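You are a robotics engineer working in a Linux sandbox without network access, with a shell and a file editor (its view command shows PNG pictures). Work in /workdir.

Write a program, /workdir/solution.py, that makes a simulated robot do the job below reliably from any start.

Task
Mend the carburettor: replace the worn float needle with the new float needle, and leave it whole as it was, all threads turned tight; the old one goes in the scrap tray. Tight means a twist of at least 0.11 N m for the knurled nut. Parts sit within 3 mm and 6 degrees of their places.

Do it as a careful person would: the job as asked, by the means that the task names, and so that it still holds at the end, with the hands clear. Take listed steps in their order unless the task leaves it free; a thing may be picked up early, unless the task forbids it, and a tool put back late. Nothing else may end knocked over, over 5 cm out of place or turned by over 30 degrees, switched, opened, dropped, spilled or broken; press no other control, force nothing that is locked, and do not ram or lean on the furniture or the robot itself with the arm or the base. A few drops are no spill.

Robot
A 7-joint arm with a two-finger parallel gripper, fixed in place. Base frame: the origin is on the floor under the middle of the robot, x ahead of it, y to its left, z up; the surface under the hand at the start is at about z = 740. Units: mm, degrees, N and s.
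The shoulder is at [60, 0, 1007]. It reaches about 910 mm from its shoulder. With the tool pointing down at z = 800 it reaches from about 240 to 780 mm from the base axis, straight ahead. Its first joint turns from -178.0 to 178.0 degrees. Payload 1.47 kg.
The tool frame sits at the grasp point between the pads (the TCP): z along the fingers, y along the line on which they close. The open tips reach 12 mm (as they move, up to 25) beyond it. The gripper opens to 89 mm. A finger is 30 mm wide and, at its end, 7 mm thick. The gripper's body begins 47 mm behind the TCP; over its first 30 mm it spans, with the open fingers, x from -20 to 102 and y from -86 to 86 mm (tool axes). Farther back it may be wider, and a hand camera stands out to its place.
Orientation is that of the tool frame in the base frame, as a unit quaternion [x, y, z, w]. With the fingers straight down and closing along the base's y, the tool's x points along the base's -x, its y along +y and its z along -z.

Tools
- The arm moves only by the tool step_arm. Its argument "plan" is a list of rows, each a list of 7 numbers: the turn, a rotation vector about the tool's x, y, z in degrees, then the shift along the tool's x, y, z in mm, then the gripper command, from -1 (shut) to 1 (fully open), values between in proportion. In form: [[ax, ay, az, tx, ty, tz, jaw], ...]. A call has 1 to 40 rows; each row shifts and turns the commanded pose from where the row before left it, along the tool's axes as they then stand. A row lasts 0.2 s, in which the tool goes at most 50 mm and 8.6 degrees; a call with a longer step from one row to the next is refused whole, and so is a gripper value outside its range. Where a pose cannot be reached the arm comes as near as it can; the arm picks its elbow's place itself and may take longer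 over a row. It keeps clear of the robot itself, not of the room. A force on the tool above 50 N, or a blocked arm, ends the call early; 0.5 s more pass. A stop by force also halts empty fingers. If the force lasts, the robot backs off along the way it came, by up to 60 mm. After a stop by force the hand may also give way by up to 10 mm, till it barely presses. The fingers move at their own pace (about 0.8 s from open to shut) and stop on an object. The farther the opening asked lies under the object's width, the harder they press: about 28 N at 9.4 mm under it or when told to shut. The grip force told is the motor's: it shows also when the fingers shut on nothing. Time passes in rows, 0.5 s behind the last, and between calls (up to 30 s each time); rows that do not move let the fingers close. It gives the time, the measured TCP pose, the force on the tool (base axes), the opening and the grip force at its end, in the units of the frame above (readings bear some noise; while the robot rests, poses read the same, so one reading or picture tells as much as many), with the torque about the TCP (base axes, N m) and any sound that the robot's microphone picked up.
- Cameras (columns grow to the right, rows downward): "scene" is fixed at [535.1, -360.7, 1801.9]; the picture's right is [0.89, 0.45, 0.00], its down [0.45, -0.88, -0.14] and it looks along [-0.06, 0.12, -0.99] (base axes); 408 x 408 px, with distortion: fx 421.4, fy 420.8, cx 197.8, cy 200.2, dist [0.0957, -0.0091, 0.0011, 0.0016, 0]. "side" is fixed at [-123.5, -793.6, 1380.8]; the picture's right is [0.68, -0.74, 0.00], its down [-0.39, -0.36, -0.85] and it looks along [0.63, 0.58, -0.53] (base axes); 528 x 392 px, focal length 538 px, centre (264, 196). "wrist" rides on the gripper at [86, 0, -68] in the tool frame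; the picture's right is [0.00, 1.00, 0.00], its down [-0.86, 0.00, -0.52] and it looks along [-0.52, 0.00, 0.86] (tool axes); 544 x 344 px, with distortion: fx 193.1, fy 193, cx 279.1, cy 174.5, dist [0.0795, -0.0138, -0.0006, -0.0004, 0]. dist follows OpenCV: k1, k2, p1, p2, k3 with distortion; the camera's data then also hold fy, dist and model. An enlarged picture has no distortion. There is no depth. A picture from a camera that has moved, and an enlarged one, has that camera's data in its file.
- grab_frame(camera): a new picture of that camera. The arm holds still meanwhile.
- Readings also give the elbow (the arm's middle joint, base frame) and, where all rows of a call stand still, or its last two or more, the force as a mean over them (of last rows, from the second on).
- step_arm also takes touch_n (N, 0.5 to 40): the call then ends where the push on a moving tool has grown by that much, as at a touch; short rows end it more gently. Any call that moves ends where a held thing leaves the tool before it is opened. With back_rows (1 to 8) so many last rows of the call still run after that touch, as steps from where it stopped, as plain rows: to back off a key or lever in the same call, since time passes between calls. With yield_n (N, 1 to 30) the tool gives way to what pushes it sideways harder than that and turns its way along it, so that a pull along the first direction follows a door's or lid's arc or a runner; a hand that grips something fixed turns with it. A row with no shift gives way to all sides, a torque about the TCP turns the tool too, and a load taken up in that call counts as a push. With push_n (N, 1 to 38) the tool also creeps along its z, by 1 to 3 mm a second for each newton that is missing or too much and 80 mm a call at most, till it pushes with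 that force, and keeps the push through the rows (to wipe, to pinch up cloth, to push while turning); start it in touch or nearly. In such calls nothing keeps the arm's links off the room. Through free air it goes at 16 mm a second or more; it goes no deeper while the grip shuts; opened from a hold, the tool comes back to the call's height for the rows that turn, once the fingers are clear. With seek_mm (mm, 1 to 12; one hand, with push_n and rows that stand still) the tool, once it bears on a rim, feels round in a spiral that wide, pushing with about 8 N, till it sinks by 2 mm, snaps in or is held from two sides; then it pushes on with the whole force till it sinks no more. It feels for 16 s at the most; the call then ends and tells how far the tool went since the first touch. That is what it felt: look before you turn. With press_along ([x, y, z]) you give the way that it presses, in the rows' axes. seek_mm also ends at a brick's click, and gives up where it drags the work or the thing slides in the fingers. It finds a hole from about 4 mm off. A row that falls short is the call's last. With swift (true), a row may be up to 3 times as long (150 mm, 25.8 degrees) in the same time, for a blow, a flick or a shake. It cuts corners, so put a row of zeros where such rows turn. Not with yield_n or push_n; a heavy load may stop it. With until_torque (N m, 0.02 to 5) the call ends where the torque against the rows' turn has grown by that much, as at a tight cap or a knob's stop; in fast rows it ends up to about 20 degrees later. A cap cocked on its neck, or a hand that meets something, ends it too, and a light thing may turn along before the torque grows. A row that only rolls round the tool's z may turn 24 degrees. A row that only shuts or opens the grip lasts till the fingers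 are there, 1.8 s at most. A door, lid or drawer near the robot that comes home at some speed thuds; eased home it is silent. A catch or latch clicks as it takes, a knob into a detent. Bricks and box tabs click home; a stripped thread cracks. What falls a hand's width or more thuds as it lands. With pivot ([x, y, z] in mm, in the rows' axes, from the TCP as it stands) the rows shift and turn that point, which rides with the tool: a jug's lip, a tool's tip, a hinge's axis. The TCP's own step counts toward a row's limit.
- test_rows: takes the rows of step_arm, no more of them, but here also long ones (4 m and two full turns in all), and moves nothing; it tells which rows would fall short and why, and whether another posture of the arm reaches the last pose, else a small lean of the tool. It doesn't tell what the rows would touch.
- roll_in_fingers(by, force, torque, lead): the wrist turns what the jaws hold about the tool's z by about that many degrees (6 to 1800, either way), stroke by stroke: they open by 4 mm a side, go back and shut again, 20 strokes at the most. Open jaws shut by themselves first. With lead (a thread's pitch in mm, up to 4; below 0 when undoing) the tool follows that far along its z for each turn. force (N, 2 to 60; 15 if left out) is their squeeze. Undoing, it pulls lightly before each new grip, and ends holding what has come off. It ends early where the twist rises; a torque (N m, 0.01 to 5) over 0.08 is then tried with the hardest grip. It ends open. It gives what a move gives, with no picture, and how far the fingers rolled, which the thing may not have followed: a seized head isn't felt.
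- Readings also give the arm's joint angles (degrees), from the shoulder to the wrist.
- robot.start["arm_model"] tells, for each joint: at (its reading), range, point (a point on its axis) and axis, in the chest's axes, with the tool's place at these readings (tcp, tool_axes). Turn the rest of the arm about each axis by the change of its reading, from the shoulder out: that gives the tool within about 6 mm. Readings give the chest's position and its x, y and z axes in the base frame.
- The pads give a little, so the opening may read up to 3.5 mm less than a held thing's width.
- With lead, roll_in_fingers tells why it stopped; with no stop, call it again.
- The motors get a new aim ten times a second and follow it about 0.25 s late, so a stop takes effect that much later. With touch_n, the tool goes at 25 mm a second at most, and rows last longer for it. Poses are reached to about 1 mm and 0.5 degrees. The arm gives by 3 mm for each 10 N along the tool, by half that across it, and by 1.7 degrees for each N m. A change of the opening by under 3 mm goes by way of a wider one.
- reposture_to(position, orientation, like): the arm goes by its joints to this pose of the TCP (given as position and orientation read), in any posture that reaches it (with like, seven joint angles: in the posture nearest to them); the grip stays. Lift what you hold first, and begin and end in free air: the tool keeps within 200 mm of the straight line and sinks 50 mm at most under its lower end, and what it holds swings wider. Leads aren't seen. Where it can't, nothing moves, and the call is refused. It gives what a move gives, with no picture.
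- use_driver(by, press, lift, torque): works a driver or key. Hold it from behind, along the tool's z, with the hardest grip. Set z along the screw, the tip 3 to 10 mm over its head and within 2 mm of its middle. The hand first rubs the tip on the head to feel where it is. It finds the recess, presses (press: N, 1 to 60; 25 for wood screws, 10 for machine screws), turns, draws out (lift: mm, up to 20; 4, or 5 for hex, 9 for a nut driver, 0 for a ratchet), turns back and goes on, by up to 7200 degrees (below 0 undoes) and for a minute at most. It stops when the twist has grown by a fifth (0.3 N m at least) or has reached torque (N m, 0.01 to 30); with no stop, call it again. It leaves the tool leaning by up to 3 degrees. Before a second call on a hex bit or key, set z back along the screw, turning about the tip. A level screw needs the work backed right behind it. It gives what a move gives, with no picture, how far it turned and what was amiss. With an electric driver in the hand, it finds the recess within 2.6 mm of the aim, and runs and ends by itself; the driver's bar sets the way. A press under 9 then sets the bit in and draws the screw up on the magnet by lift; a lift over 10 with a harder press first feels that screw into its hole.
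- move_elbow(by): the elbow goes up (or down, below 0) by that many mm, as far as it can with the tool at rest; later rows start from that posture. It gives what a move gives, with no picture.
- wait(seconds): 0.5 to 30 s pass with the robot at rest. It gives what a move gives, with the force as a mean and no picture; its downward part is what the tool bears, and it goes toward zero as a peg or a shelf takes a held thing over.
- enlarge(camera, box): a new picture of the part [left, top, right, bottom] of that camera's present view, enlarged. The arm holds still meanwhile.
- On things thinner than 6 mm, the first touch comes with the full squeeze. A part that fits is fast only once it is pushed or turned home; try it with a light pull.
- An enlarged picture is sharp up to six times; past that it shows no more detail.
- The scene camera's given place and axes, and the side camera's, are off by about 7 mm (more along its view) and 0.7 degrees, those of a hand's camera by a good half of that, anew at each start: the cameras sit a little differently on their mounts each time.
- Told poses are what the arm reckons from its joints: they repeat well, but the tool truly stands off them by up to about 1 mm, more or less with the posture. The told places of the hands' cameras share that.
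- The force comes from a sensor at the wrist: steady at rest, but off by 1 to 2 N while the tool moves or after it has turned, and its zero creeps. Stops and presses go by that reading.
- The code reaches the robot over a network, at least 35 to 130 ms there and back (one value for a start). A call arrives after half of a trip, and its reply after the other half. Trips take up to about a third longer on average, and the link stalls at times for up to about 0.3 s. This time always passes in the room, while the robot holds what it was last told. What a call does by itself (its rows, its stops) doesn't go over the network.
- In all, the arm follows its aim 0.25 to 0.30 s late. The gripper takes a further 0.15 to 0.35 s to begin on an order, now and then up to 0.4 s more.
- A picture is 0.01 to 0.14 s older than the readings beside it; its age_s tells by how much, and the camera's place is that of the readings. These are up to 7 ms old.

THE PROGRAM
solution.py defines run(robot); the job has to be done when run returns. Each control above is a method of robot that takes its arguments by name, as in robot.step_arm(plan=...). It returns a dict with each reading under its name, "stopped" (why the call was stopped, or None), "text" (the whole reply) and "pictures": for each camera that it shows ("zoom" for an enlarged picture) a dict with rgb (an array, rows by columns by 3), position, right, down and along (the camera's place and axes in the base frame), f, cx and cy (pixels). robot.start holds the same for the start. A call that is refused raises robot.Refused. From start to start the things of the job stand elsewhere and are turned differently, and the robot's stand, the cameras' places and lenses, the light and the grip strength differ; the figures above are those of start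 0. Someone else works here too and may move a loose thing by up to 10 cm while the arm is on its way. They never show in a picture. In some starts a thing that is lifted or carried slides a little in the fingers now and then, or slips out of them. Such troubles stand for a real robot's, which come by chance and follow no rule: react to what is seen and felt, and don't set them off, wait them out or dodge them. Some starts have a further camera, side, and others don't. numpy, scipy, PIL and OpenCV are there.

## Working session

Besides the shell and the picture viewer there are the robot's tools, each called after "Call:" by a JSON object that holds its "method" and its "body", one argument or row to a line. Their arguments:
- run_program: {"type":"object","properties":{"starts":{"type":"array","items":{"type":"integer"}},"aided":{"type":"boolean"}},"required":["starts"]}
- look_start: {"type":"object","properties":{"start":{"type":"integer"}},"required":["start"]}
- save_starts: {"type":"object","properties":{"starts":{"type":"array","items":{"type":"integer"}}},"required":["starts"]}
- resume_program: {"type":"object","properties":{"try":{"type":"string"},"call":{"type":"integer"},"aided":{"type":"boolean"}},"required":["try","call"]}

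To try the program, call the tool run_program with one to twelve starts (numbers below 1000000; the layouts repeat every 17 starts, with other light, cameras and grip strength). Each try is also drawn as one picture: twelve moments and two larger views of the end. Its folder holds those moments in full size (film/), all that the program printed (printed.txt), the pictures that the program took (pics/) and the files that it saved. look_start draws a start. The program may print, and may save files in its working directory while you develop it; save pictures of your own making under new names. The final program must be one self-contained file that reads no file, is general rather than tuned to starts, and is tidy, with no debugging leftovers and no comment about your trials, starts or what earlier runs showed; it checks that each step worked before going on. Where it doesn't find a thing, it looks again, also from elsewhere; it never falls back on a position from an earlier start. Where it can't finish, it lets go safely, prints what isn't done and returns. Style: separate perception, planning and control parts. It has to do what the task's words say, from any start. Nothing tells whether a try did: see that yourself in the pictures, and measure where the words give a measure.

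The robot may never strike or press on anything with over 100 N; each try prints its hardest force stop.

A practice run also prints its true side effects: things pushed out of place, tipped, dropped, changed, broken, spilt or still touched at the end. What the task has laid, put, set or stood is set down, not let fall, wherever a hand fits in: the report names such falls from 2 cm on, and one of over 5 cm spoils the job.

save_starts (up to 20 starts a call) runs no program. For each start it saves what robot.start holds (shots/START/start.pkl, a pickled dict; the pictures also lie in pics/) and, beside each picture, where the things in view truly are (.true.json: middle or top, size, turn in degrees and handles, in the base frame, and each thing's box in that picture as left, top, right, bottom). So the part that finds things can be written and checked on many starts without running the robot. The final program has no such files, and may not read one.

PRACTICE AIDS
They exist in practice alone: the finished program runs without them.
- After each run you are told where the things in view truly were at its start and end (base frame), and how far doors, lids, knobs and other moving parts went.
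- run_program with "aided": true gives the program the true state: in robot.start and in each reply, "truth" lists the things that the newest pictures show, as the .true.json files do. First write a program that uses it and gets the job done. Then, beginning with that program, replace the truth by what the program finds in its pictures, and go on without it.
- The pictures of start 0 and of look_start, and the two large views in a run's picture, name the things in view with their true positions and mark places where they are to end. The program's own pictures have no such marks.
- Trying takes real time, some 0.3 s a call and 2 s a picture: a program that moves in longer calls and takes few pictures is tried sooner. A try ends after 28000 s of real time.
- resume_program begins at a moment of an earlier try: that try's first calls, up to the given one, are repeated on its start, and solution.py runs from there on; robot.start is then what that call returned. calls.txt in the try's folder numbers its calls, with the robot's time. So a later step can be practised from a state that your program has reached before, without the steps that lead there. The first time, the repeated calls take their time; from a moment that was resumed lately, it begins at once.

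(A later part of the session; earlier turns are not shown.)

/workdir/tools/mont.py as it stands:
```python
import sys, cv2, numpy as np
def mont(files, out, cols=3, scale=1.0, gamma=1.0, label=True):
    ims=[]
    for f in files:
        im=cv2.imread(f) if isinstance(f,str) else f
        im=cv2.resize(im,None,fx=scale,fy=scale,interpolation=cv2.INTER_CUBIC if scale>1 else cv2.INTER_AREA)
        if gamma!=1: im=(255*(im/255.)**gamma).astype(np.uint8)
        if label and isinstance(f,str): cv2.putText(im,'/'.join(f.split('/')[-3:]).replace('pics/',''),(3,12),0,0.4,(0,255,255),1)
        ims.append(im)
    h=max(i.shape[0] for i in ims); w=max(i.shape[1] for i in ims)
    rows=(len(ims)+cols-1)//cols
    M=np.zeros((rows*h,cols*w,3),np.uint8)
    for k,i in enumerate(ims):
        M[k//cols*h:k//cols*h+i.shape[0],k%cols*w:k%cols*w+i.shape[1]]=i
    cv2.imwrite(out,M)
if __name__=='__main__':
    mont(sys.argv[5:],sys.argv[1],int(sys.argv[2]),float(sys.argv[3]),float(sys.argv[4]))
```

```bash
cd /workdir && cat src/40_planning.py src/42_routes.py src/44_moves.py
```

```text
# ======================================================================================================
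# Planning
# ======================================================================================================

class Kinematics:
    """The arm's postures with the elbow up."""

    def __init__(self, start):
        model = start["arm_model"]
        chest = rigid(np.array(start["chest axes"]).T, start["chest position"])
        self.readings = np.array(model["at"])
        self.limits = np.array(model["range"])
        self.points = carry(chest, model["point"])
        self.axes = np.array(model["axis"]) @ chest[:3, :3].T
        self.axes /= np.linalg.norm(self.axes, axis=1, keepdims=True)
        self.tool = rigid(Rotation.from_quat(start["orientation"]).as_matrix(), start["position"])

    def forward(self, joints):
        """The tool's pose, and a point on each joint's axis and its direction."""
        turns = Rotation.from_rotvec(self.axes * (joints - self.readings)[:, None], degrees=True).as_matrix()
        rotation, offset, points, axes = np.eye(3), np.zeros(3), [], []
        for point, axis, step in zip(self.points, self.axes, turns):
            points.append(rotation @ point + offset)
            axes.append(rotation @ axis)
            rotation = rotation @ step
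            offset = points[-1] - rotation @ point
        return rigid(rotation, offset) @ self.tool, np.array(points), np.array(axes)

    def posture(self, pose, margin=15.0):
        """Joint angles that reach the pose with a margin to their ends, or None."""
        azimuth = bearing(carry(pose, (0, 0, -200)) - SHOULDER)
        joints = np.array([azimuth, 10, 0, 90, 0, 80, wrap(azimuth - hand_angles(pose)[0])])
        free = [0, 1, 3, 4, 5, 6]
        for _ in range(30):
            tool, points, axes = self.forward(joints)
            twist = Rotation.from_matrix(pose[:3, :3] @ tool[:3, :3].T).as_rotvec()
            error = np.r_[pose[:3, 3] - tool[:3, 3], 200 * twist]
            if np.linalg.norm(error) < 1:
                joints[6] = wrap(joints[6])
                room = np.minimum(joints - self.limits[:, 0], self.limits[:, 1] - joints)
                usable = min(room.min(), joints[3] - 12, joints[5] - 2) > margin
                return joints if usable else None
            jacobian = np.c_[np.cross(axes, tool[:3, 3] - points), 200 * axes][free].T
            step = np.linalg.solve(jacobian.T @ jacobian + 100 * np.eye(6), jacobian.T @ error)
            joints[free] += np.degrees(step) * min(1.0, 0.4 / np.abs(step).max())
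        return None


@lru_cache(maxsize=None)
def hand_cloud(opening):
    """Points on the hand (tool frame), and the room that each is to keep round itself."""
    half, tip = opening / 2, tip_reach(opening)
    pieces = []
    for side in (-1, 1):
        end = rounded((-16, 16), (tip - 16, tip), (side * half, side * (half + 7)), 2.7)[:, [0, 2, 1]]
        pieces += [(end, 0.0), (skin(box((-14, 14), (side * half, side * (half + 7)), (tip - 12, tip)), 4), 0.0),
                   (skin(box((-16, 16), (side * half, side * (half + 7)), (tip - 45, tip - 8)), 7), 0.6),
                   (skin(box((-8, 8), (side * (half + 7), side * (half + 14)), (tip - 45, tip - 11)), 7), 0.6),
                   (skin(box((-15, 15), (side * half, side * (half + 41)), (-80, tip - 45)), 11), 2.0)]
    pieces += [(skin(box((-25, 30), (-52, 52), (-140, -55)), 14), 4.0),
               (skin(box((-57, -25), (-17, 17), (-125, -80)), 12), 4.0),
               (skin(box((77, 105), (-17, 17), (-105, -63)), 12), 4.0),
               (skin(box((30, 90), (-10, 10), (-160, -95)), 20), 4.0),
               (skin(box((-40, 40), (-40, 40), (-290, -140)), 27), 10.0)]
    return (np.vstack([points for points, _ in pieces]),
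            np.concatenate([np.full(len(points), margin) for points, margin in pieces]))


class Obstacle:
    """A convex solid, grown by a margin for what is unsure about its place."""

    def __init__(self, corners, margin):
        faces = np.unique(ConvexHull(corners).equations.round(4), axis=0)
        self.normals, self.offsets = faces[:, :3], faces[:, 3:] - margin

    def heights(self, points):
        return self.normals @ np.atleast_2d(points).T + self.offsets

    def hides(self, eye, points):
        """Whether the line from the eye to each point passes through the solid."""
        near, far = self.heights(eye), self.heights(points)
        crossing = near / np.where(near == far, 1e-9, near - far)
        enter = np.where(near > 0, np.where(far > 0, 2.0, crossing), 0.0).max(0)
        leave = np.where((near <= 0) & (far > 0), crossing, 1.0).min(0)
        return enter < leave


class Room:
    """What stands on and round the bench, and where that leaves room for the hand."""

    def __init__(self, kinematics):
        self.kinematics = kinematics
        self.poses, self.obstacles = {}, {}
        self.floor = BENCH
        self.bench, self.half_width = UPRIGHT, np.inf

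    def put(self, thing, pose, margin=1.0):
        self.poses[thing] = pose
        self.obstacles[thing] = [Obstacle(carry(pose, corners), margin) for corners in thing.bulk]

    def remove(self, thing):
        self.poses.pop(thing, None)
        self.obstacles.pop(thing, None)

    def home(self, thing):
        return self.poses[CARB] @ thing.home

    def is_fitted(self, thing):
        return thing in self.poses and distance(self.poses[thing], self.home(thing)) < 4

    def solids(self, ignore):
        return [solid for thing, solids in self.obstacles.items() if thing not in ignore for solid in solids]

    def distances(self, points, ignore=()):
        flat, nearest = np.reshape(points, (-1, 3)), 500.0
        for solid in self.solids(ignore):
            nearest = np.minimum(nearest, solid.heights(flat).max(0))
        return np.broadcast_to(nearest, len(flat)).reshape(np.shape(points)[:-1])

    def in_sight(self, eye, points, ignore=()):
        flat = np.reshape(points, (-1, 3))
        hidden = np.zeros(len(flat), bool)
        for solid in self.solids(ignore):
            hidden |= solid.hides(eye, flat)
        return ~hidden.reshape(np.shape(points)[:-1])

    def on_bench(self, points, inset):
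        return np.abs(carry(inverse(self.bench), points)[..., 1]) < self.half_width - inset

    def over_bench(self, pose, opening):
        """Whether the hand stays off the bench's top."""
        cloud, margins = hand_cloud(round(opening))
        return (cloud @ pose[2, :3] + pose[2, 3] - margins).min() > self.floor - 0.8

    def clearance(self, pose, opening, ignore=(), caution=1.0):
        """The least room left round the hand, beyond `caution` times the room that it is to keep."""
        if not self.over_bench(pose, opening):
            return -np.inf
        cloud, margins = hand_cloud(round(opening))
        return float((self.distances(carry(pose, cloud), ignore) - caution * margins).min())

    def allows(self, pose, opening, ignore=(), caution=1.0):
        return self.clearance(pose, opening, ignore, caution) >= 0 and self.kinematics.posture(pose) is not None


# ---- Ways for the hand -------------------------------------------------------------------------------

def at_height(pose, z):
    return shift(z=z - pose[2, 3]) @ pose


def glide(kinematics, start, goal, stride=14.0, swing=6.0):
    """Poses from start to goal; the hand turns the way that keeps the wrist off its ends."""
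    (yaw0, tilt0), (yaw1, tilt1) = hand_angles(start), hand_angles(goal)
    change, ends = wrap(yaw1 - yaw0), [kinematics.posture(pose, 0.0) for pose in (start, goal)]
    if ends[0] is not None and ends[1] is not None:
        expected = wrap(ends[1][0] - ends[0][0]) - (ends[1][6] - ends[0][6])
        change += 360 * round((expected - change) / 360)
    count = int(np.ceil(max(distance(start, goal) / stride, np.hypot(change, tilt1 - tilt0) / swing, 1)))
    return [hand_pose(place_of(start) + s * (place_of(goal) - place_of(start)),
                      yaw0 + s * change, tilt0 + s * (tilt1 - tilt0)) for s in np.linspace(0, 1, count + 1)]


def route(room, start, goal, opening, load=None):
    """The lowest clear way up, across and down, as its corners; `load` has points in the tool frame."""
    def clear(pose):
        return room.clearance(pose, opening) >= least and (
            load is None or room.distances(carry(pose, load)).min() > 4 and carry(pose, load)[:, 2].min() > room.floor)

    def passable(poses):
        return (all(clear(pose) for pose in poses[::-5] + poses)
                and all(room.kinematics.posture(pose, 3.0) is not None for pose in poses[3::3]))

    least = min(4.0, max(0.0, min(room.clearance(end, opening) for end in (start, goal))))
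    open_space = carry(room.bench, (0, -room.half_width / 2, 0))
    lowest = max(start[2, 3], goal[2, 3])
    for z in np.arange(lowest, max(lowest + 1, BENCH + 380), 15.0):
        first, last = at_height(start, z), at_height(goal, z)
        ways = [[first, last]] + [[first, *(hand_pose((*pivot[:2], z), hand_angles(end)[0]) for end in (start, goal)),
                                   last] for pivot in (place_of(start), place_of(goal), open_space)]
        for corners in ways if clear(first) and clear(last) else ():
            if passable([pose for pair in zip(corners, corners[1:]) for pose in glide(room.kinematics, *pair)]):
                return [start, *corners, goal]
    return None


def vantages(room, mount, points, reach, yaw, opening, ignore=()):
    """Hand poses from which the camera sees the points from `reach` away or more, nearest to `yaw` first."""
    sight = (-np.sin(np.radians(20)), 0, np.cos(np.radians(20)))
    for tilt, farther in ((0, 0), (0, 55), (15, 55), (0, 130), (-15, 55), (20, 130)):
        for swing in sorted(range(-150, 181, 30), key=abs):
            hand = hand_pose((0, 0, 0), yaw + swing, tilt)
            eye = points.mean(0) - (reach + farther) * carry(hand, sight)
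            hand = shift(*eye - place_of(hand @ mount)) @ hand
            if room.in_sight(eye, points, ignore).all() and room.allows(hand, opening, caution=2.5):
                yield hand


def overlooks(room, mount, point, yaw):
    """Hand poses that hold the camera high over a point, looking down."""
    for swing, (aside, tilt) in product((0, 90, -90, 180), ((0, 31), (-50, 38), (70, 20))):
        hand = hand_pose((0, 0, 0), yaw + swing, tilt)
        eye = carry(upright((*point[:2], BENCH), yaw + swing), (aside, 0, 430))
        hand = shift(*eye - place_of(hand @ mount)) @ hand
        if room.allows(hand, FULL_OPENING, caution=2.5):
            yield hand


def turning_range(room, pose, opening, ignore):
    """The widest range of yaws, half a turn at most, through which the hand can roll at this place."""
    azimuth = bearing(place_of(pose) - SHOULDER)
    yaws = azimuth + np.arange(-145.0, 146.0, 5.0)
    for caution, needed in ((3.0, 150), (2.0, 90), (1.0, 30)):
        free = [room.allows(hand_pose(place_of(pose), yaw), opening, ignore, caution) for yaw in yaws]
        for steps in range(36, needed // 5 - 1, -1):
            firsts = [first for first in range(len(yaws) - steps) if all(free[first:first + steps + 1])]
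            if firsts:
                return yaws[firsts[len(firsts) // 2]], yaws[firsts[len(firsts) // 2] + steps]
    raise Trouble("there is no room to turn the nut")


# ---- Moves of a part ---------------------------------------------------------------------------------

Move = namedtuple("Move", "source grip goal")
APPROACH = 30.0
TILTS = (0, 10, -10, 20, -20, 30, -30, 35, -35, 40, -40, 45, 50, 55, 60)
PAD_POINTS = ((0, 15), (-7, 10), (7, 10), (0, 7), (-11, 6), (11, 6), (-10, 3.6), (10, 3.6), (-13, 3.6), (13, 3.6))


def is_upright(pose):
    return pose[2, 2] > 0.9


def fitting_grips(thing, pose, yaw):
    """The grips that serve on the carburettor, with the twin of the pose that each is meant for."""
    pairs = list(product(thing.twins(pose), thing.grips)) if is_upright(pose) else []
    return sorted(pairs, key=lambda pair: (pair[1].width, abs(wrap(yaw_of(pair[0] @ pair[1].frame) - yaw))))


def loose_grips(thing, pose, yaw):
    """All other ways to hold the part, the firm ones with an upright hand first."""
    for tilt, pinch in product(TILTS, thing.pinches):
        twins = thing.twins(pose) if is_upright(pose) or is_upright(pose @ ON_HEAD) else [pose]
        headings = [(twin, bearing(twin[:3, :3] @ pinch.axis) + side) for twin in twins for side in (90, -90)
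                    if abs(twin[2, :3] @ pinch.axis) < 0.2 and (side > 0 or len(twins) == 1)]
        headings.sort(key=lambda pair: abs(wrap(pair[1] - yaw)))
        for (x, depth), point, (twin, heading) in product(PAD_POINTS, pinch.points, headings):
            hand = hand_pose(carry(twin, point), heading, tilt) @ shift(-x, 0, depth - tip_reach(pinch.width))
            yield twin, Grip(inverse(twin) @ hand, pinch.width, min(pinch.width + 12, FULL_OPENING - 3))


def choose_move(room, thing, grips, goals, useful=lambda goal: True):
    """The first grip with which the part can be taken up and put at one of the goals, or None."""
    def roomy(hand, grip):
        return (all(room.clearance(hand @ shift(z=-back), grip.gap, [thing], caution) >= 0
                    for back in (0, APPROACH / 2, APPROACH)) and room.kinematics.posture(hand) is not None)

    def level(hand, grip):
        return abs(hand[2, 1]) < 0.25 and -42 < hand_angles(hand)[1] < 95 and room.over_bench(hand, grip.width)

    grips = [(source, grip) for source, grip in grips
             if goals and level(source @ grip.frame, grip) and level(goals[0] @ grip.frame, grip)]
    for caution in (2.5, 1.0):
        hopeless = []
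        for source, grip in grips:
            if any(np.allclose(grip.frame, frame, atol=0.01) for frame in hopeless):
                continue
            if roomy(source @ grip.frame, grip):
                turn_to = yaw_of(source @ grip.frame)
                for goal in sorted(goals, key=lambda goal: abs(wrap(yaw_of(goal @ grip.frame) - turn_to)) // 45):
                    if roomy(goal @ grip.frame, grip) and useful(goal):
                        return Move(source, grip, goal)
                hopeless.append(grip.frame)
    return None


def free_places(room, thing, rest, count=8):
    """Poses for a part on the open bench, well within reach and close to the carburettor."""
    carb = room.poses[CARB]
    points = carry(at_height(carb, room.floor), box(range(-300, 301, 15), range(-195, 196, 15), [0]))
    spare = room.distances(points + (0, 0, 3), [thing]) - thing.radius
    reach = np.linalg.norm(points[:, :2] - SHOULDER[:2], axis=1)
    usable = room.on_bench(points, 45 + thing.radius) & (spare > 32) & (reach > 340)
    usable &= room.distances(points, [other for other in room.poses if other is not CARB]) > 55 + thing.radius / 2
    cost = np.linalg.norm(points - carry(carb, (-30, -70, 0)), axis=1) + 0.3 * np.abs(reach - 450)
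    chosen = points[usable][np.argsort(cost[usable])][:3 * count:3]
    return [shift(*point) @ attitude for point in chosen for attitude in all_round(rest, 30)]


def next_move(room, thing, pose, yaw, goals=(), fitting=False):
    """A move to one of the goals, or else one that makes such a move possible."""
    def best(pose, places, also_loose=True, **options):
        grips = chain(fitting_grips(thing, pose, yaw), loose_grips(thing, pose, yaw) if also_loose else ())
        return choose_move(room, thing, grips, places, **options)

    def onward(pose):
        """A move that leaves the part nearer to standing upright on the bench."""
        stages = [free_places(room, thing, UPRIGHT)]
        if thing is NEW_NEEDLE and not is_upright(pose) and room.is_fitted(CHAMBER):
            stages.append(thing.twins(room.home(CHAMBER) @ shift(-24, 0, 33.1)))
        stages += [free_places(room, thing, rest) for rest in thing.rests[1:] if rest[2, 2] > pose[2, 2] + 0.5]
        return next(filter(None, (best(pose, places) for places in stages)), None)

    def sideways():
        """A move to a place and a rest from which it can go onward."""
        for rest in sorted(thing.rests[1:], key=lambda rest: -rest[2, :3] @ pose[2, :3]):
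            yield best(pose, free_places(room, thing, rest, 3), useful=onward)

    move = best(pose, goals, not fitting) or onward(pose) or next(filter(None, sideways()), None)
    if not move:
        raise Trouble(f"the hand cannot get at the {thing.name}")
    return move
```

```bash
cd /workdir && cat src/50_control.py src/52_scout.py src/54_handler.py src/60_job.py
```

```text
# ======================================================================================================
# Control
# ======================================================================================================

class Arm:
    """Moves the tool through poses of the base frame and keeps the last readings."""

    def __init__(self, robot):
        self.robot = robot
        self.jaw = 1.0
        self.read(robot.start)
        self.aim = self.pose

    def read(self, reply):
        self.reply = reply
        self.pose = rigid(Rotation.from_quat(reply["orientation"]).as_matrix(), reply["position"])
        self.opening = reply["opening"]
        self.joints = np.array(reply["joint angles"])
        self.force = np.array(reply["wrist_force"])
        self.torque = np.array(reply["wrist_torque"])

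    @property
    def yaw(self):
        return hand_angles(self.pose)[0]

    def follow(self, poses, stride=40.0, swing=8.0, **stops):
        """Goes through the poses; tells why it stopped on the way, or None."""
        path = [self.aim]
        for pose in poses:
            last = path[-1]
            count = int(np.ceil(max(distance(last, pose) / stride, angle_between(last, pose) / swing, 1)))
            path += [between(last, pose, done / count) for done in range(1, count + 1)]
        steps = [inverse(one) @ other for one, other in zip(path, path[1:])]
        rows = [[*Rotation.from_matrix(step[:3, :3]).as_rotvec(degrees=True).tolist(), *step[:3, 3].tolist(), self.jaw]
                for step in steps]
        for first in range(0, len(rows), 40):
            self.read(self.robot.step_arm(plan=rows[first:first + 40], **stops))
            if self.reply["stopped"]:
                self.aim = self.pose
                return self.reply["stopped"]
        self.aim = path[-1]
        return None

    def go(self, *poses, **options):
        """Goes through the poses, where nothing is expected to be in the way."""
        reason = self.follow(poses, **options)
        if reason:
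            raise Mishap(f"the arm stopped: {reason}")

    def settle(self):
        """In free air: keeps the reckoned aim from drifting away from the readings."""
        astray = distance(self.aim, self.pose) > 2 or angle_between(self.aim, self.pose) > 1.5
        self.aim = between(self.aim, self.pose, 1.0 if astray else 0.1)

    def feel(self, goal, force=3.0, stride=1.5):
        """Creeps to the goal; tells whether it touched something before it got there."""
        start = self.aim
        reason = self.follow([goal], stride, touch_n=force)
        if reason and "as much as was asked" not in reason:
            raise Mishap(f"the arm stopped: {reason}")
        if reason:
            line = place_of(goal) - place_of(start)
            self.aim = between(start, goal, (place_of(self.pose) - place_of(start)) @ line / (line @ line + 1e-9))
        return bool(reason)

    def set_opening(self, opening):
        self.jaw = float(np.clip(2 * opening / FULL_OPENING - 1, -1, 1))
        self.read(self.robot.step_arm(plan=[[0, 0, 0, 0, 0, 0, self.jaw]]))

    def reposture(self, pose, joints):
        self.read(self.robot.reposture_to(position=pose[:3, 3].tolist(), like=joints.tolist(),
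                                          orientation=Rotation.from_matrix(pose[:3, :3]).as_quat().tolist()))
        self.aim = self.pose

    def raise_elbow(self):
        self.read(self.robot.move_elbow(by=100))


class Pilot:
    """Takes the hand from place to place, clear of the things in the room."""

    def __init__(self, arm, room):
        self.arm, self.room = arm, room

    def travel(self, goals, load=None):
        """Goes to the first of the goals to which there is a clear way."""
        for goal in islice(goals, 6):
            corners = route(self.room, self.arm.aim, goal, self.arm.opening, load)
            if corners:
                legs = [glide(self.room.kinematics, start, end, 30.0, 7.5)[1:] + [end, end]
                        for start, end in zip(corners, corners[1:])
                        if distance(start, end) + angle_between(start, end) > 0.1]
                self.arm.go(*chain(*legs), goal)
                self.arm.settle()
                return goal
        raise Mishap("there is no clear way for the hand")


class Scout:
    """Moves the hand camera about to find things, and notes them in the room."""

    def __init__(self, arm, eyes, room, pilot):
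        self.arm, self.eyes, self.room, self.pilot = arm, eyes, room, pilot

    # ---- The first survey ----

    def survey(self):
        """Finds the bench and everything that stands on it."""
        for guess in self.carburettor_guesses():
            for hand in islice(overlooks(self.room, self.eyes.mount, place_of(guess), yaw_of(guess) + 90), 1):
                self.swing_to(hand)
                if self.note_furniture():
                    self.eyes.calibrate()
                    self.note_furniture()
                    self.room.put(NEW_NEEDLE, self.spot(NEW_NEEDLE, 1)[0].pose, 8)
                    self.feel_floor()
                    self.measure_carburettor()
                    return
        raise Trouble("the carburettor is nowhere to be seen")

    def carburettor_guesses(self):
        """Its likeliest places in the first pictures, then places all round the robot."""
        matches = []
        for camera, picture in self.eyes.first.items():
            plan = Plan([self.eyes.view_of(camera, picture)], SHOULDER, 750, 5)
            matches += plan.search(CARB.shape, all_round())
        yield from (match.pose for match in sorted(matches, key=lambda match: -match.score))
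        for azimuth in (0, 50, -50, 100, -100, 145, -145):
            yield upright((*SHOULDER[:2], BENCH), azimuth) @ upright((470, 0, 0), -90)

    def swing_to(self, hand):
        """Goes to a high pose by a way that passes over anything on the bench."""
        height = BENCH + 380
        self.arm.go(at_height(self.arm.aim, max(height, self.arm.aim[2, 3])))
        high = at_height(hand, max(height, hand[2, 3]))
        self.arm.reposture(high, self.room.kinematics.posture(hand))
        self.arm.go(hand)

    def note_furniture(self):
        """Notes what the camera sees from high up; tells whether the carburettor is among it."""
        room, view = self.room, self.eyes.picture()
        plan = Plan([view], place_of(view.pose), 600, 4)
        carb = plan.search(CARB.shape, all_round(step=10))[0]
        if carb.score < 0.3:
            return False
        room.bench, room.half_width = plan.bench()
        room.bench = room.bench @ shift(x=carry(inverse(room.bench), place_of(carb.pose))[0])
        room.put(WALL, room.bench @ shift(y=room.half_width), 10)
        leaflet = plan.footprint(LEAFLET.corners, all_round(step=3, span=180), room.on_bench(plan.points(BENCH), 60))
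        if leaflet.score > 0.2:
            room.put(LEAFLET, leaflet.pose, 6)
        self.note_carburettor(self.sharpen(CARB, carb.pose), 3)
        for thing in (TRAY, BLOCK):
            match = plan.search(thing.shape, attitudes_of(thing, UPRIGHT))[0]
            if match.score > 0.35:
                room.put(thing, self.sharpen(thing, match.pose), 3)
        return True

    def sharpen(self, thing, pose):
        view = self.eyes.close_up(carry(pose, thing.middle), thing.radius + 20)
        return fit_outline([(view, thing.shape)], pose, (9, 9, 0, 0, 0, 10)).pose

    def note_carburettor(self, pose, margin):
        self.room.put(CARB, pose, margin)
        for part in (CHAMBER, NUT):
            self.room.put(part, self.room.home(part), margin)

    def feel_floor(self):
        """Touches the bench, to know its height in the arm's own reckoning."""
        self.arm.set_opening(20)
        reach = tip_reach(20)
        places = (hand_pose(carry(place, (0, 0, reach + 6)), yaw_of(self.room.bench) + 90)
                  for place in free_places(self.room, NUT, UPRIGHT)[::12])
        hand = self.pilot.travel(hand for hand in places if self.room.allows(hand, 20, caution=2.5))
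        if not self.arm.feel(shift(z=-10) @ hand, 2.0, 1.0):
            raise Trouble("the bench is not where it was seen")
        self.room.floor = self.arm.pose[2, 3] - reach
        self.arm.go(shift(z=20) @ hand)

    def measure_carburettor(self):
        pose = at_height(self.room.poses[CARB], self.room.floor)
        top = carry(self.room.home(CHAMBER), box((-35, 35), (-29, 29), [35]))
        views = [self.look(top, 70, yaw_of(pose) + yaw, [CARB, CHAMBER, NUT]) for yaw in (0, 90, 180)]
        fit = fit_outline([(view, CARB.shape) for view in views], pose, (5, 5, 0.5, 0, 0, 4))
        if fit.support < 0.35:
            raise Trouble("the carburettor does not look as it should")
        self.note_carburettor(fit.pose, 1)

    # ---- Finding a loose part ----

    def look(self, points, radius, yaw, ignore):
        """A close picture of the points, from the free side that is nearest to a yaw."""
        self.pilot.travel(vantages(self.room, self.eyes.mount, points, 165, yaw, self.arm.opening, ignore))
        return self.eyes.close_up(points.mean(0), radius)

    def spot(self, thing, count):
        """The likeliest places of a part, as the camera sees them from high up."""
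        room, eye = self.room, place_of(self.arm.pose @ self.eyes.mount)
        below = at_height(shift(*eye) @ turn("z", self.arm.yaw), room.floor)
        tiles = [self.eyes.close_up(point, 125) for point in carry(below, box((-105, 105), (-170, 170), [0]))]
        plan = Plan(tiles, eye, 340, max(1.1, thing.radius / 12))
        points = plan.points(room.floor + 6)
        allowed = room.on_bench(points, 8) & room.in_sight(eye, points, [thing])
        attitudes = [attitude for rest in thing.rests for attitude in attitudes_of(thing, rest, 30)]
        return plan.search(thing.shape, attitudes, room.floor, count, 2 * thing.radius, allowed)

    def inspect(self, thing, pose):
        """Looks closely at a place from two sides; gives the part's pose if it is there, else None."""
        room, middle = self.room, carry(pose, thing.middle)
        floor = carry(pose, thing.corners)[:, 2].min()
        floor = room.floor if floor < room.floor + 2.5 else floor
        points = middle + 0.3 * thing.radius * box((-1, 1), (-1, 1), [0]) + (0, 0, 3)
        views = [self.look(points, thing.radius + 18, self.arm.yaw, [thing])]
        fit = recognise(views, thing, middle, floor, lambda points: room.distances(points, [thing]) > -1)
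        return fit.pose if fit.support > 0.5 else None

    def locate(self, thing):
        """Where a part is now: first where it was last, then all over the bench."""
        room = self.room
        pose = self.inspect(thing, room.poses[thing]) if thing in room.poses else None
        for point in ((0, -20), (150, -60), (-200, 0), (-40, 110), (60, -130), (-380, 0)):
            if pose is not None:
                break
            room.remove(thing)
            carb = room.poses[CARB]
            self.pilot.travel(overlooks(room, self.eyes.mount, carry(carb, (*point, 0)), yaw_of(carb) + 90))
            for match in self.spot(thing, 3):
                if pose is None and match.score > 0.3:
                    room.put(thing, match.pose, 8)
                    pose = self.inspect(thing, match.pose)
        if pose is None:
            raise Trouble(f"the {thing.name} is nowhere to be seen")
        room.put(thing, pose)
        return pose


class Handler:
    """Takes parts up and puts them down."""

    def __init__(self, arm, eyes, room, pilot):
        self.arm, self.eyes, self.room, self.pilot = arm, eyes, room, pilot

    def squeeze(self, thing, width):
        self.arm.set_opening(max(width - 12, 0))
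        if abs(self.arm.opening - width + 1) > 3.5:
            raise Mishap(f"the fingers have not closed on the {thing.name}")

    def take(self, thing, source, grip):
        """Grips the part and draws it clear of its place."""
        arm, hand = self.arm, source @ grip.frame
        arm.set_opening(grip.gap)
        self.pilot.travel([hand @ shift(z=-APPROACH)])
        if self.room.over_bench(shift(z=-2) @ hand, grip.gap):
            arm.feel(hand, stride=3.0)
        elif not arm.feel(shift(z=3) @ hand, stride=3.0):
            arm.feel(shift(z=-3) @ hand, 2.0, 0.8)
        if distance(arm.pose, hand) > 2.5:
            raise Mishap(f"the fingers met something on their way to the {thing.name}")
        self.squeeze(thing, grip.width)
        self.room.remove(thing)
        fitted = distance(source, self.room.home(thing)) < 5
        arm.go(arm.aim @ shift(z=-thing.draw if fitted else -15), stride=10.0)

    def held_pose(self, thing, grip):
        """The held part's pose in the tool frame, as the camera sees it."""
        hand = self.arm.pose
        expected = hand @ inverse(grip.frame)
        view = self.eyes.close_up(carry(expected, thing.middle), thing.radius + 10)
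        fit = fit_outline([(view, thing.shape)], expected, (2, 0.3, 2, 0.3, 3, 0.3), hand[:3, :3])
        return inverse(hand) @ fit.pose

    def put(self, thing, goal, grip):
        """Carries the held part to its goal, sets it down by touch and lets go."""
        arm = self.arm
        fitted = distance(goal, self.room.home(thing)) < 5
        rise = thing.draw if fitted else 15
        self.pilot.travel([shift(z=rise) @ goal @ grip.frame], carry(inverse(grip.frame), thing.corners))
        self.held_pose(thing, grip)
        hand = goal @ grip.frame
        arm.feel(shift(z=6) @ hand, stride=3.0) or arm.feel(shift(z=-3) @ hand, stride=1.0)
        self.short = arm.pose[2, 3] - hand[2, 3]
        if thing is NUT and fitted:
            return
        self.release(grip)
        self.room.put(thing, goal)

    def release(self, grip):
        self.arm.set_opening(grip.gap)
        self.arm.go(self.arm.aim @ shift(z=-APPROACH), stride=10.0)

    def carry_out(self, thing, move):
        self.take(thing, move.source, move.grip)
        self.put(thing, move.goal, move.grip)


class Wrench:
    """Turns the nut on its stud, stroke by stroke."""
    PITCH = 1.0

    def __init__(self, arm, room, pilot, handler):
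        self.arm, self.room, self.pilot, self.handler = arm, room, pilot, handler
        self.grip = NUT.grips[0]
        self.seat = place_of(room.home(NUT) @ self.grip.frame)
        self.low, self.high = turning_range(room, room.home(NUT) @ self.grip.frame, self.grip.gap, [NUT])

    def hand(self, yaw, rise):
        return hand_pose(self.seat + (0, 0, rise), yaw)

    def roll(self, start, end, rise, **stops):
        poses = [self.hand(yaw, rise) for yaw in np.linspace(start, end, 3)]
        return self.arm.follow(poses, swing=18.5, **stops)

    def undo(self):
        """Unscrews the nut and ends holding it just over the stud."""
        arm, rise = self.arm, 0.0
        arm.set_opening(self.grip.gap)
        self.pilot.travel([self.hand(self.low, APPROACH)])
        if arm.feel(self.hand(self.low, 0), stride=3.0):
            raise Mishap("the fingers met something on their way to the nut")
        while rise < 12:
            self.handler.squeeze(NUT, self.grip.width)
            self.roll(self.low, self.high, rise)
            rise += self.PITCH * (self.high - self.low) / 360
            if not arm.feel(self.hand(self.high, rise + 4), 4.0, 1.0):
                self.room.remove(NUT)
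                arm.go(self.hand(self.high, NUT.draw + 4), stride=10.0)
                return
            arm.set_opening(self.grip.gap)
            self.roll(self.high, self.low, rise)
        raise Trouble("the nut does not come off")

    def do_up(self):
        arm = self.arm
        rise = arm.pose[2, 3] - self.seat[2]
        for _ in range(17):
            self.roll(self.high, self.low, rise - 0.7)
            rise = max(0.0, rise - self.PITCH * (self.high - self.low) / 360)
            arm.set_opening(self.grip.gap)
            self.roll(self.low, self.high, rise)
            self.handler.squeeze(NUT, self.grip.width)
        self.handler.release(self.grip)


# ======================================================================================================
# The job
# ======================================================================================================

class Job:
    def __init__(self, robot):
        self.arm = Arm(robot)
        self.eyes = Eyes(robot, self.arm)
        self.room = Room(Kinematics(robot.start))
        self.pilot = Pilot(self.arm, self.room)
        self.scout = Scout(self.arm, self.eyes, self.room, self.pilot)
        self.handler = Handler(self.arm, self.eyes, self.room, self.pilot)

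    def ready_new_needle(self):
        room = self.room
        for _ in range(8):
            pose = self.scout.locate(NEW_NEEDLE)
            grips = fitting_grips(NEW_NEEDLE, pose, self.arm.yaw)
            if pose[2, 3] < room.floor + 30 and choose_move(room, NEW_NEEDLE, grips, free_places(room, NEW_NEEDLE, UPRIGHT)):
                return
            self.handler.carry_out(NEW_NEEDLE, next_move(room, NEW_NEEDLE, pose, self.arm.yaw, [], True))

    def park(self, thing):
        room = self.room
        grips = fitting_grips(thing, room.home(thing), self.arm.yaw)
        self.handler.carry_out(thing, choose_move(room, thing, grips, free_places(room, thing, UPRIGHT)))

    def fit(self, thing):
        room = self.room
        pose = self.scout.locate(thing)
        self.handler.carry_out(thing, next_move(room, thing, pose, self.arm.yaw, thing.twins(room.home(thing))[:2 if thing is CHAMBER else 1], True))
        self.scout.look(carry(room.home(thing), thing.middle)[None], thing.radius + 10, self.arm.yaw, [thing, CARB, FLOAT, NEW_NEEDLE])

    def do(self):
        room, arm = self.room, self.arm
        self.scout.survey()
        self.ready_new_needle()
        wrench = Wrench(arm, room, self.pilot, self.handler)
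        wrench.undo()
        places = [p for p in free_places(room, NUT, UPRIGHT) if room.allows(p @ wrench.grip.frame, 34, caution=2.5)]
        self.handler.put(NUT, min(places[:12], key=lambda p: abs(wrap(yaw_of(p) - arm.yaw))), wrench.grip)
        self.park(CHAMBER)
        self.park(FLOAT)
        tray = room.poses[TRAY]
        places = [tray @ shift(x, 0, 4) @ attitude for x in (0, -15, 15) for attitude in all_round(step=30)]
        grips = [(room.home(WORN_NEEDLE), grip) for grip in WORN_NEEDLE.grips]
        self.handler.carry_out(WORN_NEEDLE, choose_move(room, WORN_NEEDLE, grips, places))
        self.scout.look(carry(room.poses[WORN_NEEDLE], WORN_NEEDLE.middle)[None], 40, arm.yaw, [WORN_NEEDLE])
        for part in (NEW_NEEDLE, FLOAT, CHAMBER):
            self.fit(part)
        pose = self.scout.locate(NUT)
        self.handler.carry_out(NUT, next_move(room, NUT, pose, arm.yaw, [upright(place_of(room.home(NUT)), wrench.high)], True))
        wrench.do_up()
        arm.go(shift(z=80) @ arm.aim)


def run(robot):
    Job(robot).do()
```

```bash
cd /workdir && ls . tools runs v | head -120; cat tools/dev.sh tools/hook.py tools/hook2.py tools/pk.py
```

```text
.:
__pycache__
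pics
runs
shots
solution.py
src
start0
tools
v

runs:
002_start0
003_start0
004_start0
005_start0
006_start0
007_start0
008_start0
009_start0
010_start0
011_start0
012_start0
013_start0
014_start0
014_start7
015_start2
015_start3
015_start4
015_start5
015_start8
016_start1
016_start10
016_start11
016_start12
016_start13
016_start14
016_start15
016_start16
016_start6
016_start9
017_start2
017_start3
018_start2
018_start4

tools:
ba.py
dev.sh
devlib.py
exp.sh
hook.py
hook2.py
lst.py
mk.sh
mont.py
orth.py
pk.py
plane.py
t1.py
t10.py
t11.py
t12.py
t13.py
t14.py
t15.py
t16.py
t2.py
t3.py
t4.py
t5.py
t6.py
t7.py
t8.py
t9.py
t_kin.py

v:
a.png
b.png
mounts.pkl
s0
s1
s10
s11
s12
s13
s14
s15
s16
s2
s3
s4
s5
s6
s7
s8
s9
scenes.png
scenes2.png
#!/bin/bash
# solution.py = src + hooks (+ optional extra file)
cd /workdir; cat src/*.py tools/hook.py tools/hook2.py $1 > solution.py; python3 -m py_compile solution.py


# ---------------- dev hook
import pickle as _pk, time as _time, sys as _sys, traceback as _tb
np.set_printoptions(precision=1,suppress=True,linewidth=200)
TRUTH={}; TAG=[None]; _N=[0]; JOB=[None]; VERB=[1]
class _Spy:
    def __init__(s,r): s._r=r; s.start=r.start; s.Refused=r.Refused; s.n=0; s._t(r.start); s.last=r.start; s.log=open('log.txt','w')
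    def _t(s,r):
        for t in r.get('truth',[]): TRUTH[t['name']]=dict(t,at=s.n)
    def __getattr__(s,name):
        f=getattr(s._r,name)
        def call(**kw):
            r=f(**kw); s.n+=1; s._t(r)
            fr=_sys._getframe(1); st=[]
            while fr and len(st)<4: st.append(fr.f_code.co_name); fr=fr.f_back
            if 'position' in r:
                s.last=r; R=Rotation.from_quat(r['orientation']).as_matrix()
                s.log.write('%d t%.0f %s %s n%d %s p%s a%s F%s T%s op%.1f g%.0f j%s %s\n'%(s.n,r['time_s'],name,'<'.join(st),len(kw.get('plan',[])),{k:v for k,v in kw.items() if k not in('plan','position','orientation','like')},np.array(r['position']),np.array(hand_angles(rigid(R))),np.array(r['wrist_force']),np.round(r['wrist_torque'],2).tolist(),r['opening'],r['gripper_force'],np.array(r['joint angles'])[[2,6]],(r.get('stopped') or '').replace('the force on the tool changed by as much as was asked; the commanded pose now lies on the row\'s line, as far along as the tool got','TOUCH'))); s.log.flush()
            if r.get('stopped') and 'as was asked' not in str(r['stopped']) and 'torque' not in str(r['stopped']): say('%s STOPPED: %s'%(name,r['stopped']))
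            if 'sound' in r.get('text','').lower() or r.get('sound'): say('SOUND',r.get('sound') or r['text'][-200:])
            return r
        return call
def say(*a): print('[%d t%.0f]'%(SPY[0].n,SPY[0].last.get('time_s',0)),*a); SPY[0].log.write('   # '+' '.join(map(str,a))+'\n')
def _save(v,cam):
    d=dict(v.__dict__); d['truth']={k:t for k,t in TRUTH.items()}; d['cam']=cam; d['call']=SPY[0].n
    if JOB[0]: d['poses']={k.name:p for k,p in JOB[0].room.poses.items()}; d['floor']=JOB[0].room.floor
    fr=_sys._getframe(2); tag=fr.f_code.co_name
    while tag in('look','<listcomp>','<genexpr>'): fr=fr.f_back; tag=fr.f_code.co_name
    th=fr.f_locals.get('thing'); tag+='_'+th.name.replace(' ','') if th else ''
    name='d%03d_%s'%(_N[0],TAG[0] or tag); _N[0]+=1
    _pk.dump(d,open(name+'.pkl','wb')); v.name=name
    return v
SPY=[None]
_p,_c=Eyes.picture,Eyes.close_up
Eyes.picture=lambda s,camera='wrist':_save(_p(s,camera),camera)
Eyes.close_up=lambda s,point,radius,camera='wrist':_save(_c(s,point,radius,camera),camera)
def spy(robot):
    SPY[0]=_Spy(robot); return SPY[0]
def true_pose(name):
    t=TRUTH[name]; return upright((*t['centre'][:2],t['foot_top_z'][0]),t['yaw'])
_TN={'nut':'knurled nut','chamber':'float chamber','float':'float','new needle':'new float needle','worn needle':'worn float needle','scrap tray':'scrap tray','needle block':'needle block','leaflet':'carburettor leaflet'}
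def rel(p):
    r=JOB[0].room; C=r.poses.get(CARB,np.eye(4)); q=inverse(C)@p
    return '%s y%.0f up%.2f'%(q[:3,3],yaw_of(q),q[2,2])
def terr(thing,pose):
    t=TRUTH.get(_TN.get(thing.name))
    if not t or pose is None or t['at']<SPY[0].n-1 or 'centre' not in t: return ''
    return 'err %s'%(carry(pose,thing.middle)-t['centre'])
def _wrap(owner,name,post):
    f=getattr(owner,name) if not isinstance(owner,dict) else owner[name]
    def g(*a,**k):
        t0=_time.process_time()
        try: r=f(*a,**k)
        except Trouble as e:
            if not getattr(e,'said',0): say('RAISE in',name,repr(e)); e.said=1
            raise
        m=post(r,*a,**k)
        if m: say(name,m)
        return r
    if isinstance(owner,dict): owner[name]=g
    else: setattr(owner,name,g)
_G=globals(); _last=[None]
def _fo(r,*a,**k): _last[0]=r
_wrap(_G,'fit_outline',_fo)
_wrap(Eyes,'calibrate',lambda r,s:'%.2f %s'%(_last[0].support,place_of(s.mount)))
_wrap(Scout,'feel_floor',lambda r,s:'%.2f'%s.room.floor)
_wrap(Scout,'measure_carburettor',lambda r,s:'%.2f %s z%.1f'%(_last[0].support,terr(CHAMBER,s.room.poses[CHAMBER]),s.room.poses[CARB][2,3]))
_wrap(Scout,'spot',lambda r,s,t,c:t.name+' '+' | '.join('%.2f %s'%(m.score,rel(m.pose)) for m in r))
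_wrap(_G,'recognise',lambda r,v,t,*a,**k:'%s %.2f %s %s'%(t.name,r.support,rel(r.pose) if r.pose is not None else '',terr(t,r.pose)))
def _ha(p): q=inverse(JOB[0].room.poses[CARB])@p; return 'yaw %.0f tilt %.0f'%hand_angles(q)
_wrap(Handler,'take',lambda r,s,t,src,g:'%s %s op %.1f'%(t.name,_ha(src@g.frame),s.arm.opening))
def _hp(r,s,t,g):
    d=r@g.frame; e=carry(r,t.middle)-carry(inverse(g.frame),t.middle)
    return '%s %.2f shift %s rot %s %s'%(t.name,_last[0].support,e,Rotation.from_matrix(d[:3,:3]).as_rotvec(degrees=True),terr(t,s.arm.pose@r))
_wrap(Handler,'held_pose',_hp)
_wrap(Handler,'put',lambda r,s,t,goal,g:'%s %s %s short %.1f'%(t.name,rel(goal),_ha(goal@g.frame),s.short))
_wrap(Wrench,'undo',lambda r,s:'done')
_run=run
def run(robot):
    robot=spy(robot); _i=Job.__init__
    def init(s,r): _i(s,r); JOB[0]=s
    Job.__init__=init
    t0=_time.process_time()
    try: _run(robot)
    except Exception: say(_tb.format_exc()[-900:])
    say('END cpu %.0f'%(_time.process_time()-t0))
_st=Arm.settle
def _settle(s):
    e=inverse(s.aim)@s.pose; SPY[0].log.write('   # aim error %s %s\n'%(place_of(s.pose)-place_of(s.aim),Rotation.from_matrix(e[:3,:3]).as_rotvec(degrees=True))); _st(s)
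Arm.settle=_settle
import glob,pickle,sys,cv2,numpy as np
sys.path.insert(0,'/workdir/tools')
from mont import mont
exec(''.join(open(f).read() for f in sorted(glob.glob('/workdir/src/*.py'))))
np.set_printoptions(precision=2,suppress=True,linewidth=200)
def load(f):
    d=pickle.load(open(f,'rb')); v=View(dict(right=[1,0,0],down=[0,1,0],along=[0,0,1],position=[0,0,0],rgb=d['rgb'],f=1,cx=0,cy=0)); v.__dict__.update(d); v.name=f; return v
def bgr(v,g=0.8,label=True):
    im=(255*(v.rgb[...,::-1]/255.)**g).astype(np.uint8)
    if label: cv2.putText(im,v.name.replace('/workdir/','').replace('runs/','').replace('.pkl',''),(3,12),0,0.45,(0,255,255),1)
    return im
def tpose(t): return upright((*t['centre'][:2],t['foot_top_z'][0]),t['yaw'])
def draw(v,solids,pose,im=None,col=(0,0,255),k=1):
    if im is None: im=cv2.resize(bgr(v),None,fx=k,fy=k,interpolation=cv2.INTER_CUBIC)
    r=rim_of(v,solids,pose,4)
    for p in r.pixels: cv2.circle(im,tuple(np.rint(((p+.5)*k-.5)*8).astype(int)),int(2*k+2),col,-1,cv2.LINE_AA,3)
    return im
def views(s,tag): return [load(f) for f in sorted(glob.glob(f'/workdir/v/s{s}/d*_{tag}.pkl'))]
def truth(s): return load(sorted(glob.glob(f'/workdir/v/s{s}/d*.pkl'))[-1]).truth
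def carb_of(s):
    c=truth(s)['float chamber']; return upright((*c['centre'][:2],740),c['yaw'])
if __name__=='__main__':
    mont([bgr(load(f)) for f in sys.argv[4:]],sys.argv[1],int(sys.argv[2]),float(sys.argv[3]))
```

```bash
cd /workdir && cat runs/018_start4/printed.txt; echo ------; cat runs/018_start2/printed.txt; ls runs/018_start4 runs/018_start2
```

```text
[13 t21] calibrate 0.74 [ 81.9  -1.7 -61.8]
[21 t21] spot new needle 0.69 [ 97.4 -31.5   3.5] y-90 up0.00
[25 t42] feel_floor 740.31
[31 t55] measure_carburettor 0.54 err [-0.3  0.2  1.2] z740.7
[33 t58] recognise new needle 0.63 [ 99.3 -31.5   3.1] y-89 up0.00 err [-0.3 -0.4  0.8]
[40 t78] take new needle yaw -89 tilt 0 op 6.7
[42 t84] held_pose new needle 0.25 shift [ 0.7  0.  -0.2] rot [ 0. -1. -0.] err [-0.4  0.7  0.8]
[46 t91] put new needle [-24.    0.  105.1] y0 up1.00 yaw 0 tilt 90 short -1.0
[48 t96] recognise new needle 0.21 [  1.7  22.9 105.1] y90 up1.00 err [ 22.6 -24.4   0.8]
[53 t102] spot new needle 0.25 [112.1 197.7  -0.4] y90 up1.00 | 0.20 [-135.2   17.4   -0.4] y90 up1.00 | 0.15 [-128.3   71.2   -0.4] y90 up1.00
[58 t109] spot new needle 0.21 [-131.3   16.8   -0.4] y90 up1.00 | 0.20 [-177.5   17.    -0.4] y90 up1.00 | 0.15 [-123.3   71.7   -0.4] y90 up1.00
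[63 t117] spot new needle 0.74 [-537.  -133.6   -0.4] y90 up1.00 | 0.73 [-535.2   19.3   -0.4] y90 up1.00 | 0.71 [-534.4  172.2   -0.4] y90 up1.00
[65 t128] recognise new needle 0.61 [-550.9 -131.6   -0.4] y90 up1.00 err [-134.6  527.5 -104.7]
[132 t267] undo done
[134 t270] held_pose nut 0.74 shift [1.  0.  0.5] rot [-0.  -2.3 -0. ] err [-0.1 -0.5 -0.1]
[138 t277] put nut [-150.   -30.    -0.4] y180 up1.00 yaw 180 tilt 0 short -0.1
[143 t288] take chamber yaw -180 tilt 0 op 58.0
[145 t292] held_pose chamber 0.55 shift [-0.7  0.1  1.4] rot [-0.1 -0.8  0.2] err [-0.5 -0.6 -0.3]
[149 t298] put chamber [-30.  135.   -0.4] y150 up1.00 yaw 150 tilt 0 short 0.4
[154 t310] take float yaw -180 tilt 0 op 44.8
[156 t314] held_pose float 0.57 shift [-0.1 -0.   1.1] rot [ 0.  -0.2 -0.1] 
[160 t321] put float [-225.   -60.    -0.4] y-30 up1.00 yaw 150 tilt 0 short 0.6
[164 t334] step_arm STOPPED: stopped in row 1: the held thing left the tool; the commanded pose is now the measured one
[164 t334] RAISE in take Mishap('the fingers have not closed on the worn needle')
[164 t334] cent call last):
  File "solution.py", line 1430, in run
    try: _run(robot)
         ~~~~^^^^^^^
  File "solution.py", line 1345, in run
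    Job(robot).do()
    ~~~~~~~~~~~~~^^
  File "solution.py", line 1334, in do
    self.handler.carry_out(WORN_NEEDLE, choose_move(room, WORN_NEEDLE, grips, places))
    ~~~~~~~~~~~~~~~~~~~~~~^^^^^^^^^^^^^^^^^^^^^^^^^^^^^^^^^^^^^^^^^^^^^^^^^^^^^^^^^^^^
  File "solution.py", line 1236, in carry_out
    self.take(thing, move.source, move.grip)
    ~~~~~~~~~^^^^^^^^^^^^^^^^^^^^^^^^^^^^^^^
  File "solution.py", line 1399, in g
    try: r=f(*a,**k)
           ~^^^^^^^^
  File "solution.py", line 1203, in take
    self.squeeze(thing, grip.width)
    ~~~~~~~~~~~~^^^^^^^^^^^^^^^^^^^
  File "solution.py", line 1190, in squeeze
    raise Mishap(f"the fingers have not closed on the {thing.name}")
<run_path>.Mishap: the fingers have not closed on the worn needle

[164 t334] END cpu 36
------
[13 t20] calibrate 0.73 [ 87.8   2.8 -71.3]
[21 t20] spot new needle 0.63 [-218.4   -2.7    0. ] y90 up1.00
[25 t40] feel_floor 740.01
[31 t54] measure_carburettor 0.55 err [-0.1  0.8  0.1] z739.6
[33 t58] recognise new needle 0.69 [-231.2   13.1    3.9] y-74 up0.00 err [-0.9  0.1  0.5]
[39 t73] take new needle yaw 106 tilt 0 op 6.8
[41 t75] held_pose new needle 0.72 shift [-0.7  0.   2.1] rot [-0.   0.9  0. ] err [-1.4 -0.4 -2.4]
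[45 t82] put new needle [-155.   -21.3    3.9] y-60 up0.00 yaw 120 tilt 0 short 0.4
[47 t84] recognise new needle 0.73 [-155.8  -21.4    3.9] y-60 up0.00 err [-0.4  0.6  0.5]
[53 t100] take new needle yaw -60 tilt 0 op 6.8
[55 t106] held_pose new needle 0.20 shift [ 0.9 -0.   0.2] rot [ 0.  -1.1 -0. ] err [0.  0.  0.5]
[59 t112] put new needle [-24.    0.  105.1] y-0 up1.00 yaw 0 tilt 90 short -0.3
[61 t117] recognise new needle 0.21 [  2.4  22.7 105.1] y90 up1.00 err [ 22.6 -25.6  -0.3]
[66 t123] spot new needle 0.29 [ 336.  -191.3    0.4] y90 up1.00 | 0.17 [-181.8   20.5    0.4] y90 up1.00 | 0.16 [ 189.7 -190.     0.4] y90 up1.00
[71 t131] spot new needle 0.19 [ 486.5 -191.8    0.4] y90 up1.00 | 0.19 [-127.    19.     0.4] y90 up1.00 | 0.18 [486.8  39.2   0.4] y90 up1.00
[76 t140] spot new needle 0.80 [-536.2 -132.5    0.4] y90 up1.00 | 0.70 [-536.    20.4    0.4] y90 up1.00 | 0.68 [-536.9  173.3    0.4] y90 up1.00
[78 t151] recognise new needle 0.58 [-550.  -133.4    0.4] y90 up1.00 err [-134.2  526.6 -105. ]
[145 t288] undo done
[147 t292] held_pose nut 0.74 shift [0.5 0.1 0.3] rot [ 0.  -2.4  0. ] err [-0.6 -0.1 -0.2]
[151 t299] put nut [-150.   -30.     0.4] y180 up1.00 yaw 180 tilt 0 short -0.6
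[156 t310] take chamber yaw -180 tilt 0 op 58.1
[158 t313] held_pose chamber 0.56 shift [-1.4  0.1  0.8] rot [ 0.  -0.1  0.1] err [-0.7  0.  -0.9]
[162 t320] put chamber [-30.  135.    0.4] y150 up1.00 yaw 150 tilt 0 short -0.0
[167 t332] take float yaw -180 tilt 0 op 44.8
[169 t336] held_pose float 0.55 shift [-0.9 -0.   0.5] rot [0.  0.6 0. ] 
[173 t343] put float [-225.   -60.     0.4] y-30 up1.00 yaw 150 tilt 0 short -0.2
[178 t357] take worn needle yaw 0 tilt 0 op 6.8
[180 t361] held_pose worn needle 0.50 shift [0.6 0.1 0.4] rot [-0.  -0.2 -0. ] err [ 0.1  0.2 -1.2]
[184 t368] put worn needle [195.4 -28.2   4.4] y-30 up1.00 yaw -30 tilt 0 short -0.3
[189 t385] recognise new needle 0.52 [-548.6 -144.9    0.4] y90 up1.00 err [-242.7  634.2    7. ]
[193 t394] RAISE in take Mishap('the fingers have not closed on the new needle')
[193 t394] .py", line 1337, in do
    self.fit(part)
    ~~~~~~~~^^^^^^
  File "solution.py", line 1318, in fit
    self.handler.carry_out(thing, next_move(room, thing, pose, self.arm.yaw, thing.twins(room.home(thing))[:2 if thing is CHAMBER else 1], True))
    ~~~~~~~~~~~~~~~~~~~~~~^^^^^^^^^^^^^^^^^^^^^^^^^^^^^^^^^^^^^^^^^^^^^^^^^^^^^^^^^^^^^^^^^^^^^^^^^^^^^^^^^^^^^^^^^^^^^^^^^^^^^^^^^^^^^^^^^^^^^^^
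  File "solution.py", line 1236, in carry_out
    self.take(thing, move.source, move.grip)
    ~~~~~~~~~^^^^^^^^^^^^^^^^^^^^^^^^^^^^^^^
  File "solution.py", line 1399, in g
    try: r=f(*a,**k)
           ~^^^^^^^^
  File "solution.py", line 1203, in take
    self.squeeze(thing, grip.width)
    ~~~~~~~~~~~~^^^^^^^^^^^^^^^^^^^
  File "solution.py", line 1190, in squeeze
    raise Mishap(f"the fingers have not closed on the {thing.name}")
<run_path>.Mishap: the fingers have not closed on the new needle

[193 t394] END cpu 42
runs/018_start2:
calls.txt
d000_note_furniture.pkl
d001_sharpen_carburettor.pkl
d002_sharpen_scraptray.pkl
d003_sharpen_needleblock.pkl
d004_calibrate.pkl
d005_calibrate.pkl
d006_calibrate.pkl
d007_note_furniture.pkl
d008_sharpen_carburettor.pkl
d009_sharpen_scraptray.pkl
d010_sharpen_needleblock.pkl
d011_spot_newneedle.pkl
d012_spot_newneedle.pkl
d013_spot_newneedle.pkl
d014_spot_newneedle.pkl
d015_measure_carburettor.pkl
d016_measure_carburettor.pkl
d017_measure_carburettor.pkl
d018_inspect_newneedle.pkl
d019_held_pose_newneedle.pkl
d020_inspect_newneedle.pkl
d021_held_pose_newneedle.pkl
d022_inspect_newneedle.pkl
d023_spot_newneedle.pkl
d024_spot_newneedle.pkl
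d025_spot_newneedle.pkl
d026_spot_newneedle.pkl
d027_spot_newneedle.pkl
d028_spot_newneedle.pkl
d029_spot_newneedle.pkl
d030_spot_newneedle.pkl
d031_spot_newneedle.pkl
d032_spot_newneedle.pkl
d033_spot_newneedle.pkl
d034_spot_newneedle.pkl
d035_inspect_newneedle.pkl
d036_held_pose_nut.pkl
d037_held_pose_chamber.pkl
d038_held_pose_float.pkl
d039_held_pose_wornneedle.pkl
d040_do.pkl
d041_inspect_newneedle.pkl
film
film.png
log.txt
pics
printed.txt
solution.py

runs/018_start4:
calls.txt
d000_note_furniture.pkl
d001_sharpen_carburettor.pkl
d002_sharpen_scraptray.pkl
d003_sharpen_needleblock.pkl
d004_calibrate.pkl
d005_calibrate.pkl
d006_calibrate.pkl
d007_note_furniture.pkl
d008_sharpen_carburettor.pkl
d009_sharpen_scraptray.pkl
d010_sharpen_needleblock.pkl
d011_spot_newneedle.pkl
d012_spot_newneedle.pkl
d013_spot_newneedle.pkl
d014_spot_newneedle.pkl
d015_measure_carburettor.pkl
d016_measure_carburettor.pkl
d017_measure_carburettor.pkl
d018_inspect_newneedle.pkl
d019_held_pose_newneedle.pkl
d020_inspect_newneedle.pkl
d021_spot_newneedle.pkl
d022_spot_newneedle.pkl
d023_spot_newneedle.pkl
d024_spot_newneedle.pkl
d025_spot_newneedle.pkl
d026_spot_newneedle.pkl
d027_spot_newneedle.pkl
d028_spot_newneedle.pkl
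d029_spot_newneedle.pkl
d030_spot_newneedle.pkl
d031_spot_newneedle.pkl
d032_spot_newneedle.pkl
d033_inspect_newneedle.pkl
d034_held_pose_nut.pkl
d035_held_pose_chamber.pkl
d036_held_pose_float.pkl
film
film.png
log.txt
pics
printed.txt
solution.py
```

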